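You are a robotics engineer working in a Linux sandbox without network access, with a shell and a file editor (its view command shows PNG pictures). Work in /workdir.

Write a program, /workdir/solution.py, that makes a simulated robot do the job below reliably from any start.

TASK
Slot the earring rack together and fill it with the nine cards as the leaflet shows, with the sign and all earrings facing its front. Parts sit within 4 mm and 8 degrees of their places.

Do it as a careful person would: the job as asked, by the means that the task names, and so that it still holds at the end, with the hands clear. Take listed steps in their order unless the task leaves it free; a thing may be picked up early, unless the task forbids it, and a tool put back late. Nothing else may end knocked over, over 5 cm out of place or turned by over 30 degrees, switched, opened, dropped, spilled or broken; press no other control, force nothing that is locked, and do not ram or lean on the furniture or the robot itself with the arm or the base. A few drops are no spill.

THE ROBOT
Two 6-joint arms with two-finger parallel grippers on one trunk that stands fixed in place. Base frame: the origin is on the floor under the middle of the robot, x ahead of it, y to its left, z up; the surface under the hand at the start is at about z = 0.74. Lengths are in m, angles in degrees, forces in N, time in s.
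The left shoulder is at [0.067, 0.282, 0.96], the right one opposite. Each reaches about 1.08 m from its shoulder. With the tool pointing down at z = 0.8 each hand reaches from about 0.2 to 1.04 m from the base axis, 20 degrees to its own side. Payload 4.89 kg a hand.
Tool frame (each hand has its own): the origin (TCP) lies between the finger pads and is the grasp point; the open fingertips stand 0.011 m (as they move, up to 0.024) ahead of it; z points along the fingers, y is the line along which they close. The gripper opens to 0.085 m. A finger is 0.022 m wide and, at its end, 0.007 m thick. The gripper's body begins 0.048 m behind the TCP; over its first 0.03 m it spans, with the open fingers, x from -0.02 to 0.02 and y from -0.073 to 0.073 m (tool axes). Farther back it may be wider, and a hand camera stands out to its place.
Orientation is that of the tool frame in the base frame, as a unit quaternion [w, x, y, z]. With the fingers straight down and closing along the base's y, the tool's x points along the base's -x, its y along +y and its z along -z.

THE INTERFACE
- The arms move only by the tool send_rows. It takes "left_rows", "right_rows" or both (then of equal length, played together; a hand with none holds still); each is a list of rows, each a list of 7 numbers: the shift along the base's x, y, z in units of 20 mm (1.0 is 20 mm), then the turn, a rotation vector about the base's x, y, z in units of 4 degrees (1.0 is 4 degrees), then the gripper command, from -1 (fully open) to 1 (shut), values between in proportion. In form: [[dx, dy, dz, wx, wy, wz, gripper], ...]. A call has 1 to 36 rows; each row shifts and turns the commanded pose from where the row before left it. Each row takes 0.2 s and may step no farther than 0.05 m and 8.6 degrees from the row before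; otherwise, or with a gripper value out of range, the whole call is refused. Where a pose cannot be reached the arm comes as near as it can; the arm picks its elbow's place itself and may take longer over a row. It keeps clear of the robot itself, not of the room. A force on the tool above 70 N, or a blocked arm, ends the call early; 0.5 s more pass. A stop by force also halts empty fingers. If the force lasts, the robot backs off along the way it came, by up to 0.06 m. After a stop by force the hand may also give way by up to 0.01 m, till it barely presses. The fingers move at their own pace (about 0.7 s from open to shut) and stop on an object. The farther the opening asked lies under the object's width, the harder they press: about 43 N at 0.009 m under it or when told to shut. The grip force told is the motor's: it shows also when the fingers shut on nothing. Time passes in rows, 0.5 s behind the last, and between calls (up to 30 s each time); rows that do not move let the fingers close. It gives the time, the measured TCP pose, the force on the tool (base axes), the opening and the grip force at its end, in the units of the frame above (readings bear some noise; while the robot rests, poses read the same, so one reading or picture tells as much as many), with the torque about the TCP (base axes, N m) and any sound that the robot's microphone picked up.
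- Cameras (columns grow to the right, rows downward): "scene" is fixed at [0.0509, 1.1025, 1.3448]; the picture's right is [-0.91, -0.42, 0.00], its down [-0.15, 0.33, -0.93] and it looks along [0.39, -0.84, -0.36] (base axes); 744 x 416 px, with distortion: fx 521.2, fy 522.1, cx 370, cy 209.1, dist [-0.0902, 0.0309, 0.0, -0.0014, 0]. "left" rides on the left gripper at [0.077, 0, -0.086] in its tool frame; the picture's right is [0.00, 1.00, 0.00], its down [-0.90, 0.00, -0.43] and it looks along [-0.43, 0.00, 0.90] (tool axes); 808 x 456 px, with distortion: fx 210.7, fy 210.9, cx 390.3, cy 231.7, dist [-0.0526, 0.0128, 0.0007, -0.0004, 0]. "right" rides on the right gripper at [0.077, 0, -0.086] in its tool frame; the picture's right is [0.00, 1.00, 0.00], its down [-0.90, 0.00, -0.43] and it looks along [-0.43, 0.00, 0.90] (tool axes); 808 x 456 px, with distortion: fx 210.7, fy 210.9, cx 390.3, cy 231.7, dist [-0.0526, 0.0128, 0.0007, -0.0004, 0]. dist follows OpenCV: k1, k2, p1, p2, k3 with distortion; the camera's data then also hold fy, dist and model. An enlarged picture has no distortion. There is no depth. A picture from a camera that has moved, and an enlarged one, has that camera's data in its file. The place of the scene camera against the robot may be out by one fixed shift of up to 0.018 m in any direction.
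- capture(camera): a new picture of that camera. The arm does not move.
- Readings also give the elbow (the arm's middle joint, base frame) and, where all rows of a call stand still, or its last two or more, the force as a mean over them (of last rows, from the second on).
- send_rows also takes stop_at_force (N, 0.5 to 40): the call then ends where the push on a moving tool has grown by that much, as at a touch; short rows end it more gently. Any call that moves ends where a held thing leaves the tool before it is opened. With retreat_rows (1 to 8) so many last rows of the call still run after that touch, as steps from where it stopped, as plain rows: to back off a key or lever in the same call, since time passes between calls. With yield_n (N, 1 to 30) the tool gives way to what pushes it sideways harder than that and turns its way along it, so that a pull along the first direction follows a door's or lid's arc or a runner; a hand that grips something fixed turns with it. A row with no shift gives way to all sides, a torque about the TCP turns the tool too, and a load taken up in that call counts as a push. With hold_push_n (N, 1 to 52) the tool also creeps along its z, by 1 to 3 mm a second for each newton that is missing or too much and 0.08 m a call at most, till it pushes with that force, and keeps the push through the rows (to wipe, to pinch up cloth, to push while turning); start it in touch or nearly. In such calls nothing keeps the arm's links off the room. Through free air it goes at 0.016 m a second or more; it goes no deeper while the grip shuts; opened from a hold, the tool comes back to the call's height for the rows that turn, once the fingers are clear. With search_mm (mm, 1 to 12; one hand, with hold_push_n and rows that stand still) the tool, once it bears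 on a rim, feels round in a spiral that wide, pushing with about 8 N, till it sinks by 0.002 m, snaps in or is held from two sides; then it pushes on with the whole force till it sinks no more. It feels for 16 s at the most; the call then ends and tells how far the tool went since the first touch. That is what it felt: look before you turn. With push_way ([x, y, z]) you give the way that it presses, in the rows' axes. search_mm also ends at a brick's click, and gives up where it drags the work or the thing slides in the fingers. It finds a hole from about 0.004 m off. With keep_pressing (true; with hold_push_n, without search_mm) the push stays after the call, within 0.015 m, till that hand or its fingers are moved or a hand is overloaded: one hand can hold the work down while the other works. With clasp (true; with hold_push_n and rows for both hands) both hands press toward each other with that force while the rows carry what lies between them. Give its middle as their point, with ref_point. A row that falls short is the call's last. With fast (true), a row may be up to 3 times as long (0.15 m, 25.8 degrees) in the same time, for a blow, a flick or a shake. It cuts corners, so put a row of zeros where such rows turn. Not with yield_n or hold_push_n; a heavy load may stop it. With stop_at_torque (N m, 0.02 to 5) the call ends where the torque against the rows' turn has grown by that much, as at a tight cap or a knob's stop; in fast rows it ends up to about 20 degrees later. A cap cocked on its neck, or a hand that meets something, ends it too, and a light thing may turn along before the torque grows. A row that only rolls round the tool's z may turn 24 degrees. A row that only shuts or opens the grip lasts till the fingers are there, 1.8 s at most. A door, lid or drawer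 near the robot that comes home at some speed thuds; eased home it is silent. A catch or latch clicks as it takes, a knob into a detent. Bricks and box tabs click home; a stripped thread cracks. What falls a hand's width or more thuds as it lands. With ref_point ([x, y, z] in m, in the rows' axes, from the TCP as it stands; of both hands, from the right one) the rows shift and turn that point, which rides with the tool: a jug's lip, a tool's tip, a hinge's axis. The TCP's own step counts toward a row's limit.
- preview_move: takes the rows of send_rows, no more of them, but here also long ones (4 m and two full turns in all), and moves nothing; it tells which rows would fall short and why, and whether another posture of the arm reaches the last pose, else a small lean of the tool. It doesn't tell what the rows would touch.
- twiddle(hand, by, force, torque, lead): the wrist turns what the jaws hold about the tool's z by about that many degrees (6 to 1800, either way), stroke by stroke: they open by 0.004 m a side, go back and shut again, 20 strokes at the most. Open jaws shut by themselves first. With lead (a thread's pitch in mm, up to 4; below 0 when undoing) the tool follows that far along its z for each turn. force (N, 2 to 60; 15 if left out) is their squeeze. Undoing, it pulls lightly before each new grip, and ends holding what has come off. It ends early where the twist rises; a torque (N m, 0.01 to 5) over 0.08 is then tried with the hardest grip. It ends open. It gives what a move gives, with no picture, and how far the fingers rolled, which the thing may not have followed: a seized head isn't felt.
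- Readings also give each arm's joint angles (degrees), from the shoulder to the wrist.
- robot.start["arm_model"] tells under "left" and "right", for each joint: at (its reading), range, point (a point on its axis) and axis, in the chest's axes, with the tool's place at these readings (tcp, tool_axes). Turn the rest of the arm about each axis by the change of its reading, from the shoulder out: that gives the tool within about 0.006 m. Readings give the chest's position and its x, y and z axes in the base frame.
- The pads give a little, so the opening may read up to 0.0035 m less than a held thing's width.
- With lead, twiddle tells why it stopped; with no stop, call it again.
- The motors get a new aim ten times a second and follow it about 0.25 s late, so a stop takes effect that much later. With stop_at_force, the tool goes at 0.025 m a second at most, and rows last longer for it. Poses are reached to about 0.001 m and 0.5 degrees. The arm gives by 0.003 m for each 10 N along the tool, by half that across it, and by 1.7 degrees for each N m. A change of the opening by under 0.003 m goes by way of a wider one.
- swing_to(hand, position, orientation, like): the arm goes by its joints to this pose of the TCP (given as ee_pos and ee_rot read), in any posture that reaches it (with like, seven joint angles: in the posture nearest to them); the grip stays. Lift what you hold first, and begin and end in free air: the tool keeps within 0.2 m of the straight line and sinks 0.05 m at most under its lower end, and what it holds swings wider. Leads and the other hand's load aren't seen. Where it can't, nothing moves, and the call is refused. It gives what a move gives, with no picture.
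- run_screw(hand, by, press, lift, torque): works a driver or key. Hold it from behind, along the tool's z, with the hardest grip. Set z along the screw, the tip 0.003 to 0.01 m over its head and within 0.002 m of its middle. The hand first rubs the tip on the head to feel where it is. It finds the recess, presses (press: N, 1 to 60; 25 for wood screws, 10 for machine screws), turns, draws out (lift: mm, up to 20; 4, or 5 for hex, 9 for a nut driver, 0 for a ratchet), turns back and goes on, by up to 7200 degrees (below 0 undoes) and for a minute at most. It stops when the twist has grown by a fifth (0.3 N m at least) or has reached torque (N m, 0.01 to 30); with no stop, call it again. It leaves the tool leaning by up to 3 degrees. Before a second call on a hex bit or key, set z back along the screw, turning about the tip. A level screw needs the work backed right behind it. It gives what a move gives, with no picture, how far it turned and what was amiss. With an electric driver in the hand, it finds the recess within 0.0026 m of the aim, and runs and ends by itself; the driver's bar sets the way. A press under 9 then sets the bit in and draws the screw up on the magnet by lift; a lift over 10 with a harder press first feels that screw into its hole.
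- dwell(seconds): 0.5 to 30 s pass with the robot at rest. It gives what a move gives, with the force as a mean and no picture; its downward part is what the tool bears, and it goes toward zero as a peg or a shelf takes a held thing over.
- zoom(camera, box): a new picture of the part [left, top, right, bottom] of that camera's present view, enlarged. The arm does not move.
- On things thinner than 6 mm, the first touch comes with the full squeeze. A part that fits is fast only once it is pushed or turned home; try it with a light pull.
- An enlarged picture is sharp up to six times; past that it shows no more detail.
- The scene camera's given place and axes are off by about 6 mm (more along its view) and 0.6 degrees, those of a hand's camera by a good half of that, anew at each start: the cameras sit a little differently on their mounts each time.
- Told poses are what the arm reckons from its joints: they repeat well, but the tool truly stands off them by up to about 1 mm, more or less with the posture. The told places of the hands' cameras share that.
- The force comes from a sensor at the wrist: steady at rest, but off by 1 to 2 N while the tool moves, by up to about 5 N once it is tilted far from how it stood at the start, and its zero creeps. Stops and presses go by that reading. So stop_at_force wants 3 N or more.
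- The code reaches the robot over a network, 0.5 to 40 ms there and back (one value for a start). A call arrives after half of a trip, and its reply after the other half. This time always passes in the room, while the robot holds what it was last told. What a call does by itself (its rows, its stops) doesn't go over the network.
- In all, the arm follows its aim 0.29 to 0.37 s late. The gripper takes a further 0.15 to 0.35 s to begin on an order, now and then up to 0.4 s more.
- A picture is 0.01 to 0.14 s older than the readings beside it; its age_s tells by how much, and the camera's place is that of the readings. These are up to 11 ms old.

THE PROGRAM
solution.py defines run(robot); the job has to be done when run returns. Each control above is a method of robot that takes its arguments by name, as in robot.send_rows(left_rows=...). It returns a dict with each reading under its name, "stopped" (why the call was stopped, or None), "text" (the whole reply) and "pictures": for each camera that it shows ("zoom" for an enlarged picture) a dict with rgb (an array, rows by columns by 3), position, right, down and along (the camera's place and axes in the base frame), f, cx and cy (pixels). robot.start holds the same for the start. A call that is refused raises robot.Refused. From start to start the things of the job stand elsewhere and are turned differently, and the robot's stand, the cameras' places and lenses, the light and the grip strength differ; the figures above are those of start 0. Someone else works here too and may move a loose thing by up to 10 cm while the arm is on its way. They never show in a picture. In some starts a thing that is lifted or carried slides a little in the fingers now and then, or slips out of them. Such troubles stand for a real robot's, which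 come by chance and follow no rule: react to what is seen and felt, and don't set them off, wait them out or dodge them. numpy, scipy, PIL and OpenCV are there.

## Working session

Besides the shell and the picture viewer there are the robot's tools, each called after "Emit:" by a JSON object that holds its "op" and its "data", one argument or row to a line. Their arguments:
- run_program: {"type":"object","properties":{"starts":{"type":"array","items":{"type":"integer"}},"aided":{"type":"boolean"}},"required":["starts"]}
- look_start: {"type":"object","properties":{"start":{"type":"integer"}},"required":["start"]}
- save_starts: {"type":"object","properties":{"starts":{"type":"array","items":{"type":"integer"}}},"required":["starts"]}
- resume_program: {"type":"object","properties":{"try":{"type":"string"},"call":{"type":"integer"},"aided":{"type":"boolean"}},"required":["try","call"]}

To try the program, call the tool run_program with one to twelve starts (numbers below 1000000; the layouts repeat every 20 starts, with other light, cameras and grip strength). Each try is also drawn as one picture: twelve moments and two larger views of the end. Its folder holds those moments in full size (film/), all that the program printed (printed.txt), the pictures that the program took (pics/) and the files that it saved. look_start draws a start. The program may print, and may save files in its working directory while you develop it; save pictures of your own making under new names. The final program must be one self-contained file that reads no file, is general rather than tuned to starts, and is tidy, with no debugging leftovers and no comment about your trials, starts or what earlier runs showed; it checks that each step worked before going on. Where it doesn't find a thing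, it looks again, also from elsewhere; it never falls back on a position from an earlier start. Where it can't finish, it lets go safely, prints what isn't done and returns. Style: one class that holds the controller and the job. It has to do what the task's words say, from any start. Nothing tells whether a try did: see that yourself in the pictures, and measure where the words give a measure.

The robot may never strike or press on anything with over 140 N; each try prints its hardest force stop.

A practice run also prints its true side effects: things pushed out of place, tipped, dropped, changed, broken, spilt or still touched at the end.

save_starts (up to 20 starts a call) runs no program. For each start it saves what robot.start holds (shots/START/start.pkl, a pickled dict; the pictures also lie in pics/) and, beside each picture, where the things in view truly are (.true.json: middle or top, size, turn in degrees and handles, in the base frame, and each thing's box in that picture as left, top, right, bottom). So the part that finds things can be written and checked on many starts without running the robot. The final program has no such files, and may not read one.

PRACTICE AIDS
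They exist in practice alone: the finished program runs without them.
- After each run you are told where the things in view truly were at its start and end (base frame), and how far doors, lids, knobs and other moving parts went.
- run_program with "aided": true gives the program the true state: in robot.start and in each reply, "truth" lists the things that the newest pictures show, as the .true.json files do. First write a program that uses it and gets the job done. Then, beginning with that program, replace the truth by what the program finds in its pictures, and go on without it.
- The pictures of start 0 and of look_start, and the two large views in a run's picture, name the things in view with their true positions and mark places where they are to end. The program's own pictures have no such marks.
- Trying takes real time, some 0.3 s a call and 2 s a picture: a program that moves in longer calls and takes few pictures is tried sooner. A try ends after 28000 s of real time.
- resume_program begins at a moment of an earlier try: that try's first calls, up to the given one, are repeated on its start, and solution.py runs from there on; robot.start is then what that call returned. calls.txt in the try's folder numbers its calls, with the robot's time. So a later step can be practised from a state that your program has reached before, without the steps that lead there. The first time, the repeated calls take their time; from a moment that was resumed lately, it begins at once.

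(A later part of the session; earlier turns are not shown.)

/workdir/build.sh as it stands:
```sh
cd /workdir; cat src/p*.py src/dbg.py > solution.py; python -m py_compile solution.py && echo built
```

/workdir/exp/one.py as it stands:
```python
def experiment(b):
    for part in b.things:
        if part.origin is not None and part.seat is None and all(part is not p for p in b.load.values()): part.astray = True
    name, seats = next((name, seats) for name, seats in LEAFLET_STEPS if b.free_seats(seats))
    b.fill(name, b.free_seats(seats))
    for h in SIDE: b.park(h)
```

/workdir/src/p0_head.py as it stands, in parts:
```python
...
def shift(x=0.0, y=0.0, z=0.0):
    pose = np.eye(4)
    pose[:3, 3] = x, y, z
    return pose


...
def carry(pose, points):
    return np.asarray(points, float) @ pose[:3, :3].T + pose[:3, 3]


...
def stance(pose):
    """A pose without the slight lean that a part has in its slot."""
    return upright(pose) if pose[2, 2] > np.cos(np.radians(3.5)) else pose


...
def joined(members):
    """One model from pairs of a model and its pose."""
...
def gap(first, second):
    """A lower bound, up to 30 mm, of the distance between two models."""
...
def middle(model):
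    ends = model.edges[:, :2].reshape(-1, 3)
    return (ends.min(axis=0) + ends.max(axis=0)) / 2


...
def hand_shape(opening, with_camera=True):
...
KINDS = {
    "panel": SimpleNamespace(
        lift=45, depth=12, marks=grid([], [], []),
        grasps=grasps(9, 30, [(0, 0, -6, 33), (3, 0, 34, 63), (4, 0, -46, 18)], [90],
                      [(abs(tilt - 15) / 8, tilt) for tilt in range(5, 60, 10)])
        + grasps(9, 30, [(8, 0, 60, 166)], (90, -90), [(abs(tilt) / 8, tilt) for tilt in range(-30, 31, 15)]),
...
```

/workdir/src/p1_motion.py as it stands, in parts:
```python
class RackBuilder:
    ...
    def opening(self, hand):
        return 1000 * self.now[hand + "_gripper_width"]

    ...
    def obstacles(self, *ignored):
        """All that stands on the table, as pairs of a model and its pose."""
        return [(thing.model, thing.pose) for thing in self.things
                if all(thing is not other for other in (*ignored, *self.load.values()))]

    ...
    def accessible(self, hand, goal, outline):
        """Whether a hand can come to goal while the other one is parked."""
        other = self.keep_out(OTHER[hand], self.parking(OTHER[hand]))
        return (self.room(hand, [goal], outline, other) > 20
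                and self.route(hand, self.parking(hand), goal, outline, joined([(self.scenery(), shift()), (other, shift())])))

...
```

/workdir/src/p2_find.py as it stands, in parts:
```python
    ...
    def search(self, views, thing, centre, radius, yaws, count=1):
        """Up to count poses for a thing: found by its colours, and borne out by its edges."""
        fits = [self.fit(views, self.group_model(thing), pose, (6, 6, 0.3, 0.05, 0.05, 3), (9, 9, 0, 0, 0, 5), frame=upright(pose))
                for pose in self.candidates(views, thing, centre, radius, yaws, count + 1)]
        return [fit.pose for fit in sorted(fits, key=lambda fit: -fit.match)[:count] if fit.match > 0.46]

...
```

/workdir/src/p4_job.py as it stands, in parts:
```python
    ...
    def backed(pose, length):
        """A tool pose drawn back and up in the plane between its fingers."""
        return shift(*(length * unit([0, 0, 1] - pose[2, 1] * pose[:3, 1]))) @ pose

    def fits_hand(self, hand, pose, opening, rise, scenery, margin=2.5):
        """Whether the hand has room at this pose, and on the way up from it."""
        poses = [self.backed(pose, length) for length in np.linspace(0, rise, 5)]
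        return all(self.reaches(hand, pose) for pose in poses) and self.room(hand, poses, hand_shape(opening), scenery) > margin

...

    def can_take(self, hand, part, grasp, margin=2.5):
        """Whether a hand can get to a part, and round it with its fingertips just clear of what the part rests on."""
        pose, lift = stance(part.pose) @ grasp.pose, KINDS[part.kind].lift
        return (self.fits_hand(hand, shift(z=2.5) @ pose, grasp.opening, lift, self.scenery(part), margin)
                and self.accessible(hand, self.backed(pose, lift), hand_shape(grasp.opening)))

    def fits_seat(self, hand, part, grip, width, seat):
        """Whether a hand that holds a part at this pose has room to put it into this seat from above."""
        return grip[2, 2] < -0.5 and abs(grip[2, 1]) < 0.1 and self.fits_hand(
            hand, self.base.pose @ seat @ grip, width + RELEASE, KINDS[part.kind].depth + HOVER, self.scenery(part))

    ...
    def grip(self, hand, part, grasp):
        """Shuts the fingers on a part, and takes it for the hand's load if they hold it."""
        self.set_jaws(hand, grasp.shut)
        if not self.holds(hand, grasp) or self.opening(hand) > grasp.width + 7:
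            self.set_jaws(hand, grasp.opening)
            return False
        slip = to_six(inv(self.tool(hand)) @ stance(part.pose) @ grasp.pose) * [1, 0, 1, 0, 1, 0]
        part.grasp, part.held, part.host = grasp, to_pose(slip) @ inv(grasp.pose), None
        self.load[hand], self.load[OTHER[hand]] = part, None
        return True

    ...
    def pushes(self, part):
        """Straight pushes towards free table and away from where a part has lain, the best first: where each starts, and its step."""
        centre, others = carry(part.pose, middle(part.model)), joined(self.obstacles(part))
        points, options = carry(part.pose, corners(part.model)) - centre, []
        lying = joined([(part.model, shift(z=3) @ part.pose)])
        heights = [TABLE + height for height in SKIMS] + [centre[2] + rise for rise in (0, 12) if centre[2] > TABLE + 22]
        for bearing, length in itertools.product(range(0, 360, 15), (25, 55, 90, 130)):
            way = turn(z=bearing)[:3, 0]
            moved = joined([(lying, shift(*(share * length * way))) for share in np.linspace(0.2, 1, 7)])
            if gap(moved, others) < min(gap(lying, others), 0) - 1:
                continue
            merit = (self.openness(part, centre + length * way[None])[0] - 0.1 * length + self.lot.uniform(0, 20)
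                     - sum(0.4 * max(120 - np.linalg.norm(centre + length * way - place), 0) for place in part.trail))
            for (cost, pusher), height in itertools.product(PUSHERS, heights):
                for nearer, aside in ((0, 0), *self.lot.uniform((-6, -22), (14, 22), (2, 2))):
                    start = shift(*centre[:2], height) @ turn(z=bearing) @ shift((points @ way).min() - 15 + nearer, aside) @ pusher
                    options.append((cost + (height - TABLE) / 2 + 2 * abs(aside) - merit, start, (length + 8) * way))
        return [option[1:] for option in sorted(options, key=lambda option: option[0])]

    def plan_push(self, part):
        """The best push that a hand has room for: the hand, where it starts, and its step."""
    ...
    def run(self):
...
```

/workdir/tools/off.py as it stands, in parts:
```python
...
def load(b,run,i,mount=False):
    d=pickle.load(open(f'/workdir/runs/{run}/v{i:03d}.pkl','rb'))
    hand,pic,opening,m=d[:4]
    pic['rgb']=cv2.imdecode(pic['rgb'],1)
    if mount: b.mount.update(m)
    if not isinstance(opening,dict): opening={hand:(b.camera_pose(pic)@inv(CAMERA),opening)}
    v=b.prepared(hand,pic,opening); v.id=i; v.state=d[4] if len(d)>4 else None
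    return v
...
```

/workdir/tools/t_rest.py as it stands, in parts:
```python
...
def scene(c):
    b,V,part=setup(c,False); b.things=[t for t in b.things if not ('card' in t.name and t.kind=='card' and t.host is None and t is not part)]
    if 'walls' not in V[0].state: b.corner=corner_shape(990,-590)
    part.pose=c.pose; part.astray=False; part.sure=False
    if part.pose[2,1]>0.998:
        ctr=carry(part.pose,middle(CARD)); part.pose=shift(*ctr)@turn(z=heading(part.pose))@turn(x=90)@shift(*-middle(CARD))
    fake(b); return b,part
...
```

View /workdir/runs/024_start29/film.png

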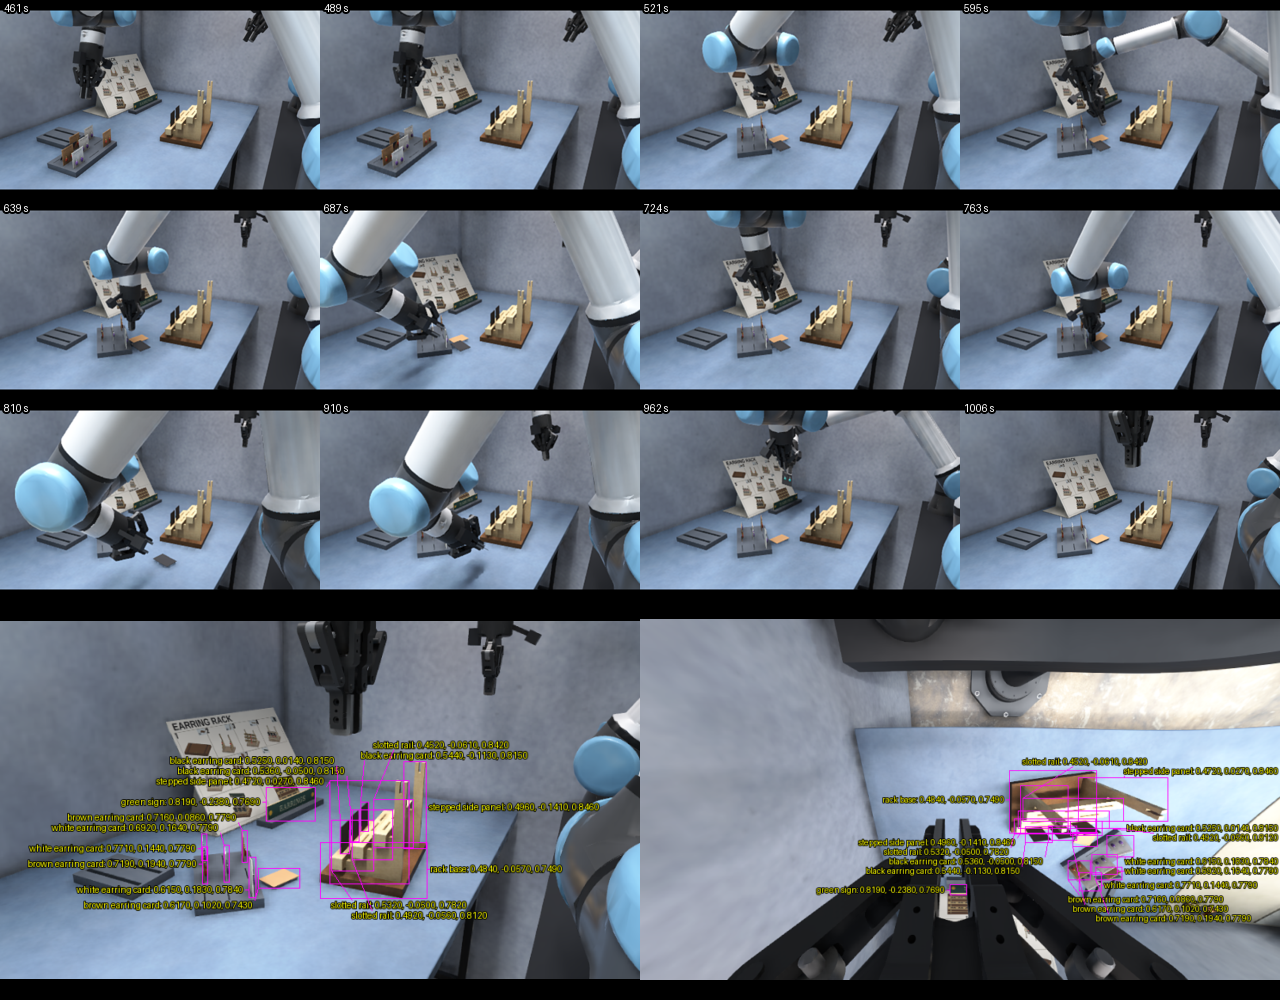

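```bash
cd /workdir && python3 - <<'E'
import re,glob,collections
import numpy as np
D=collections.defaultdict(list)
for f in glob.glob('runs/0[12]*_start*/log.txt'):
    L=open(f).read().split('\n')
    for i,l in enumerate(L):
        m=re.search(r'PICK (.*?) \[.*\] (left|right) tip .* w ([\d.]+)',l)
        if m:
            for l2 in L[i+1:i+40]:
                if 'PICK' in l2 or 'SETBACK' in l2: break
                m2=re.search(r'play [lr] 1  err.* w([\d.-]+)/([\d.-]+)',l2)
                if m2:
                    D[(m[1].split()[-1],m[3])].append((float(m2[1 if m[2]=='left' else 2]),f[5:16])); break
for k,v in D.items():
    a=np.array([x for x,_ in v]); print(k,len(a),np.percentile(a,[0,5,50,95,100]).round(1),sorted(v)[-4:])
E
```

```text
('panel', '9') 48 [8.6 8.7 8.8 9.2 9.3] [(9.2, '018_start25'), (9.2, '018_start26'), (9.2, '018_start28'), (9.3, '015_start3/')]
('rail', '22') 74 [21.8 21.9 22.  22.1 22.1] [(22.1, '018_start29'), (22.1, '018_start31'), (22.1, '018_start31'), (22.1, '023_start31')]
('card', '1.4') 166 [0.  1.1 1.2 1.3 7.2] [(1.3, '018_start29'), (1.3, '021_start29'), (3.5, '024_start29'), (7.2, '021_start29')]
('sign', '4') 14 [3.8 3.9 4.  4.1 4.2] [(4.0, '018_start23'), (4.0, '018_start23'), (4.1, '018_start21'), (4.2, '018_start20')]
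('rail', '23') 2 [23.1 23.1 23.2 23.2 23.2] [(23.1, '015_start11'), (23.2, '018_start20')]
('card', '32') 6 [30.7 30.7 30.8 31.2 31.3] [(30.8, '018_start20'), (30.9, '015_start0/'), (31.0, '022_start30'), (31.3, '019_start26')]
('panel', '20') 1 [20.1 20.1 20.1 20.1 20.1] [(20.1, '018_start26')]
('sign', '46') 2 [46. 46. 46. 46. 46.] [(46.0, '018_start20'), (46.0, '018_start20')]
```

```bash
cd /workdir && python3 - <<'E'
p='src/p4_job.py'; s=open(p).read()
s=s.replace('''self.opening(hand) > grasp.width + 7:''','''self.opening(hand) > 1.1 * grasp.width + 0.9:''')
s=s.replace('''"""Shuts the fingers on a part, and takes it for the hand's load if they hold it."""''','''"""Shuts the fingers on a part, and takes it for the hand's load if they hold it and nothing more."""''')
old=s[s.index('    def can_take('):s.index('    def fits_seat(')]
new='''    def can_take(self, hand, part, grasp, margin=2.5):
        """Whether a hand can get to a part, and round it alone, with its fingertips just clear of what the part rests on."""
        pose, lift, scenery = stance(part.pose) @ grasp.pose, KINDS[part.kind].lift, self.scenery(part)
        return (self.fits_hand(hand, shift(z=2.5) @ pose, grasp.opening, lift, scenery, margin)
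                and gap(joined([(hand_shape(grasp.width), shift(z=2.5) @ pose)]), scenery) > 0
                and self.accessible(hand, self.backed(pose, lift), hand_shape(grasp.opening)))

'''
s=s.replace(old,new)
open(p,'w').write(s)
E
sh build.sh; grep -h -A14 HANDOVER runs/0[12]*/log.txt | grep -E "play [lr] 1  err" | sed -e 's/.* w/w/' | sort | uniq -c | sort -rn | head -40 | tr '\n' ' '; cd tools; python3 t_rest.py 0 1 8_start29@192 5_start13@1786 8_start30@248 8_start20@374 5_start0@434 5_start2@234 5_start1@168 5_start2@203 8_start26@333
```

```text
built
     33 w1.3/1.3       15 w10.9/1.3       15 w1.3/10.9        4 w1.2/1.2        3 w10.8/1.2        2 w22.8/22.1        2 w1.3/10.7        2 w1.1/10.8        2 w1.1/1.1        1 w9.2/29.9        1 w9.2/20.1        1 w42.2/1.1        1 w42.1/1.1        1 w42.0/1.3        1 w42.0/1.2        1 w41.8/1.2        1 w4.2/55.5        1 w4.2/46.0        1 w4.0/4.0        1 w4.0/14.0        1 w33.3/22.1        1 w32.3/23.1        1 w31.0/1.1        1 w30.9/1.3        1 w30.8/1.2        1 w30.8/1.1        1 w30.7/1.2        1 w23.1/23.1        1 w22.9/33.2        1 w22.9/23.1        1 w22.8/31.6        1 w22.0/32.7        1 w22.0/23.2        1 w12.9/10.9        1 w10.7/1.3        1 w1.2/42.4        1 w1.2/30.8        1 w1.2/10.8  5_start0@434 [678. 257. 753.] up-0.94 pinch w32 z-0.94 0
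5_start1@168 [570. -27. 754.] up-0.92 pinch w32 z-0.92 0
5_start2@203 [647.  94. 749.] up-0.92 pinch w32 z-0.92 0
5_start2@234 [678. 109. 741.] up-1.00 pinch w32 z-1.00 0
5_start13@1786 [559. 200. 757.] up0.67 pinch w1 z-0.74 0
8_start20@374 [647. 332. 757.] up-1.00 pinch w32 z-1.00 0
8_start26@333 [543. 156. 751.] up-0.96 pinch w32 z-0.96 0
8_start29@192 [711. 349. 786.] up0.54 push h49 len33 lean15 1
8_start30@248 [520. 317. 775.] up-0.65 pinch w32 z-0.95 0
```

```bash
cd /workdir/tools; cat > /tmp/q.py <<'E'
import sys; sys.path.insert(0,'/workdir/tools')
from t_rest import *
for c in pickle.load(open('rest.pkl','rb')):
    if f'{c.run[2:]}@{c.call}'!='8_start29@192': continue
    for seed in range(3):
        b,part=scene(c); b.lot=np.random.default_rng(seed)
        others=joined(b.obstacles(part)); print(gap(joined([(part.model, shift(z=3) @ part.pose)]),others))
        try:
            h,s,st=b.plan_push(part); print(h,carry(s,[0,0,24]).round(),st.round(),s[:3,2].round(2))
        except Setback as e: print(e)
E
python3 /tmp/q.py
```

```text
0.4287621031677311
left [711. 390. 789.] [  9. -32.   0.] [ 0.25  0.07 -0.97]
0.4287621031677311
left [706. 388. 786.] [  9. -32.   0.] [ 0.  0. -1.]
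0.4287621031677311
left [711. 390. 789.] [  9. -32.   0.] [ 0.25  0.07 -0.97]
```

```bash
cd /workdir && python3 - <<'E'
p='src/p4_job.py'; s=open(p).read()
s=s.replace('''        centre, others = carry(part.pose, middle(part.model)), joined(self.obstacles(part))
''','''        centre, others = carry(part.pose, middle(part.model)), [joined([other]) for other in self.obstacles(part)]
''')
s=s.replace('''            if gap(moved, others) < min(gap(lying, others), 0) - 1:
''','''            if any(gap(moved, other) < min(gap(lying, other), 3) - 1.5 for other in others):
''')
open(p,'w').write(s)
E
sh build.sh; cd tools; (timeout 560 python3 t_rest.py 0 2 > /tmp/s0.txt 2>&1 &  timeout 560 python3 t_rest.py 1 2 > /tmp/s1.txt 2>&1; wait); cat /tmp/r0.txt /tmp/r1.txt | sed 's/ [0-9]*$//' > /tmp/a; cat /tmp/s0.txt /tmp/s1.txt | sed 's/ [0-9]*$//' > /tmp/b; diff /tmp/a /tmp/b | grep '^>' ; grep -c NONE /tmp/b
```

```text
built
> 5_start1@236 [661.  45. 764.] up1.00 push h21 len63 lean15
> 5_start2@297 [621. 129. 754.] up0.91 push h19 len63 lean0
> 5_start2@859 [604.  51. 754.] up0.92 push h5 len33 lean15
> 5_start13@151 [602. 159. 752.] up0.95 push h23 len138 lean36
> 5_start13@834 [708. 194. 753.] up0.94 push h7 len98 lean23
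> 5_start1@252 [675.  44. 763.] up1.00 push h22 len138 lean15
> 5_start1@340 [677.  89. 764.] up1.00 push h22 len98 lean15
> 5_start2@310 [628. 144. 753.] up0.94 push h2 len63 lean0
> 5_start2@1024 [494.  18. 751.] up0.96 push h5 len138 lean15
> 5_start12@255 [664. -91. 821.] up0.60 push h101 len138 lean39
> 5_start13@1089 [675. 113. 745.] up1.00 push h5 len63 lean15
> 5_start14@366 [728. 203. 762.] up1.00 push h21 len138 lean18
> 8_start27@171 [ 685. -169.  752.] up0.95 push h4 len138 lean18
> 8_start29@192 [711. 349. 786.] up0.54 push h49 len33 lean18
1
```

```bash
cd /workdir && python3 - <<'E'
p='src/p4_job.py'; s=open(p).read()
s=s.replace('''        lying = joined([(part.model, shift(z=3) @ part.pose)])
        heights''','''        lying = joined([(part.model, part.pose)])
        heights''')
open(p,'w').write(s)
E
sh build.sh; cd tools; (timeout 560 python3 t_rest.py 0 2 > /tmp/s0.txt 2>&1 &  timeout 560 python3 t_rest.py 1 2 > /tmp/s1.txt 2>&1; wait); cat /tmp/s0.txt /tmp/s1.txt | sed 's/ [0-9]*$//' > /tmp/b; diff /tmp/a /tmp/b | grep '^>' ; grep -c NONE /tmp/b
```

```text
built
> 5_start1@236 [661.  45. 764.] up1.00 push h21 len63 lean15
> 5_start2@297 [621. 129. 754.] up0.91 push h19 len63 lean0
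> 5_start2@859 [604.  51. 754.] up0.92 push h5 len33 lean15
> 5_start13@151 [602. 159. 752.] up0.95 push h23 len138 lean36
> 5_start13@834 [708. 194. 753.] up0.94 push h7 len98 lean23
> 5_start17@256 [612. 108. 749.] up0.97 push h2 len33 lean0
> 8_start24@244 [540. -62. 789.] up0.33 push h25 len33 lean30
> 5_start1@252 [675.  44. 763.] up1.00 push h23 len63 lean18
> 5_start1@340 [677.  89. 764.] up1.00 push h22 len98 lean15
> 5_start2@281 [562. 102. 764.] up1.00 push h21 len33 lean18
> 5_start2@310 [628. 144. 753.] up0.94 push h2 len63 lean0
> 5_start2@1024 [494.  18. 751.] up0.96 push h2 len98 lean0
> 5_start12@255 [664. -91. 821.] up0.60 push h101 len138 lean39
> 5_start13@1089 [675. 113. 745.] up1.00 push h5 len63 lean15
> 5_start14@366 [728. 203. 762.] up1.00 push h21 len138 lean18
> 5_start17@223 [623. 108. 750.] up0.97 push h2 len33 lean0
> 8_start27@171 [ 685. -169.  752.] up0.95 push h4 len138 lean18
> 8_start27@296 [637.  28. 752.] up0.94 push h7 len63 lean23
> 8_start29@192 [711. 349. 786.] up0.54 push h49 len33 lean18
1
```

```bash
cd /workdir && sed -i 's/^        lying = joined(\[(part.model, part.pose)\])$/        lying = joined([(part.model, shift(z=3) @ part.pose)])/' src/p4_job.py && sh build.sh && cat > /tmp/q.py <<'E'
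import sys; sys.path.insert(0,'/workdir/tools')
from t_rest import *
for c in pickle.load(open('rest.pkl','rb')):
    if f'{c.run[2:]}@{c.call}'!='8_start29@192': continue
    b,part=scene(c)
    for t in b.things:
        if t is part: continue
        o=joined([(t.model,t.pose)]); g=[gap(joined([(part.model, shift(0.26*d,-0.97*d,3) @ part.pose)]),o) for d in (0,10,25)]
        if min(g)<20: print(t.name,t.pose[:3,3].round(),np.round(g,1))
E
cd tools; python3 /tmp/q.py
```

```text
built
card holder [704. 294. 747.] [4.4 4.4 4.4]
brown card [743. 299. 747.] [ 9.   5.3 -0.6]
white card [704. 294. 747.] [9.1 1.5 3.2]
brown card [694. 365. 747.] [0.4 1.5 3.2]
```

```bash
cd /workdir && cat >> /tmp/q.py <<'E'
    h,s,st=b.plan_push(part); print(h,carry(s,[0,0,24]).round(),st.round(),s[:3,2].round(2))
E
cd tools; python3 /tmp/q.py | tail -1
```

```text
left [721. 308. 789.] [ 0. 33.  0.] [-0.   -0.31 -0.95]
```

```bash
cd /workdir && python3 tools/mk_resume.py exp/one.py 018_start29@192
```

```text
018_start29@192 view 59 t 461
ok
```

Emit:
{"op": "resume_program", "data": {
  "try": "018_start29",
  "call": 192,
  "aided": true
}}

```text
start 29: the program ran to its end; ended at 709 s after 75 calls; force stops 0; side effects: none; picture: runs/025_start29/film.png
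truly, at the start (base frame, m): rack base middle [0.484, -0.057, 0.749], turned 98.0 degrees; stepped side panel middle [0.872, 0.286, 0.846], turned -83.0 degrees; stepped side panel middle [0.878, 0.232, 0.846], turned -83.0 degrees; slotted rail middle [0.467, -0.312, 0.751], turned -109.0 degrees; black earring card middle [0.661, 0.288, 0.779], turned -82.0 degrees; black earring card middle [0.71, 0.222, 0.779], turned -82.0 degrees; black earring card middle [0.731, 0.37, 0.779], turned -82.0 degrees; slotted rail middle [0.662, -0.227, 0.751], turned -82.0 degrees; white earring card middle [0.651, 0.36, 0.779], turned -82.0 degrees; white earring card middle [0.701, 0.294, 0.779], turned -82.0 degrees; white earring card middle [0.75, 0.228, 0.779], turned -82.0 degrees; slotted rail middle [0.719, -0.221, 0.751], turned -92.0 degrees; brown earring card middle [0.671, 0.217, 0.779], turned -82.0 degrees; brown earring card middle [0.691, 0.365, 0.779], turned -82.0 degrees; brown earring card middle [0.74, 0.299, 0.779], turned -82.0 degrees; green sign middle [0.819, -0.238, 0.769], turned -91.0 degrees
truly, at the end (base frame, m): rack base middle [0.484, -0.057, 0.749], turned 98.0 degrees; stepped side panel middle [0.472, 0.027, 0.846], turned 98.0 degrees; stepped side panel middle [0.496, -0.141, 0.846], turned 98.0 degrees; slotted rail middle [0.531, -0.05, 0.782], turned -82.0 degrees; black earring card middle [0.535, -0.05, 0.815], turned 98.0 degrees; black earring card middle [0.526, 0.014, 0.815], turned 98.0 degrees; black earring card middle [0.543, -0.113, 0.815], turned 99.0 degrees; slotted rail middle [0.492, -0.056, 0.812], turned -82.0 degrees; white earring card middle [0.652, 0.361, 0.779], turned -82.0 degrees; white earring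 card middle [0.701, 0.295, 0.779], turned -82.0 degrees; white earring card middle [0.75, 0.229, 0.779], turned -82.0 degrees; slotted rail middle [0.452, -0.061, 0.842], turned -82.0 degrees; brown earring card middle [0.671, 0.219, 0.779], turned -82.0 degrees; brown earring card middle [0.691, 0.367, 0.779], turned -82.0 degrees; brown earring card middle [0.741, 0.301, 0.779], turned -82.0 degrees; green sign middle [0.819, -0.238, 0.769], turned -91.0 degrees
t 709.2 pics 27 real 325
```

```bash
cd /workdir && sh build.sh && tail -22 solution.py | head -5 && rm -rf src_bak_025 && cp -r src src_bak_025 && df -h /workdir | tail -1
```

```text
built
                self.play(hand, poses[:k + 3]); self.robot = robot
                self.load[hand] = part; self.play(hand, [self.aim[hand]] * 4)
                poses = poses[k + 3:]
        super().follow(hand, poses, **options)

/dev/vda        252G  6.9G   75G   9% /
```

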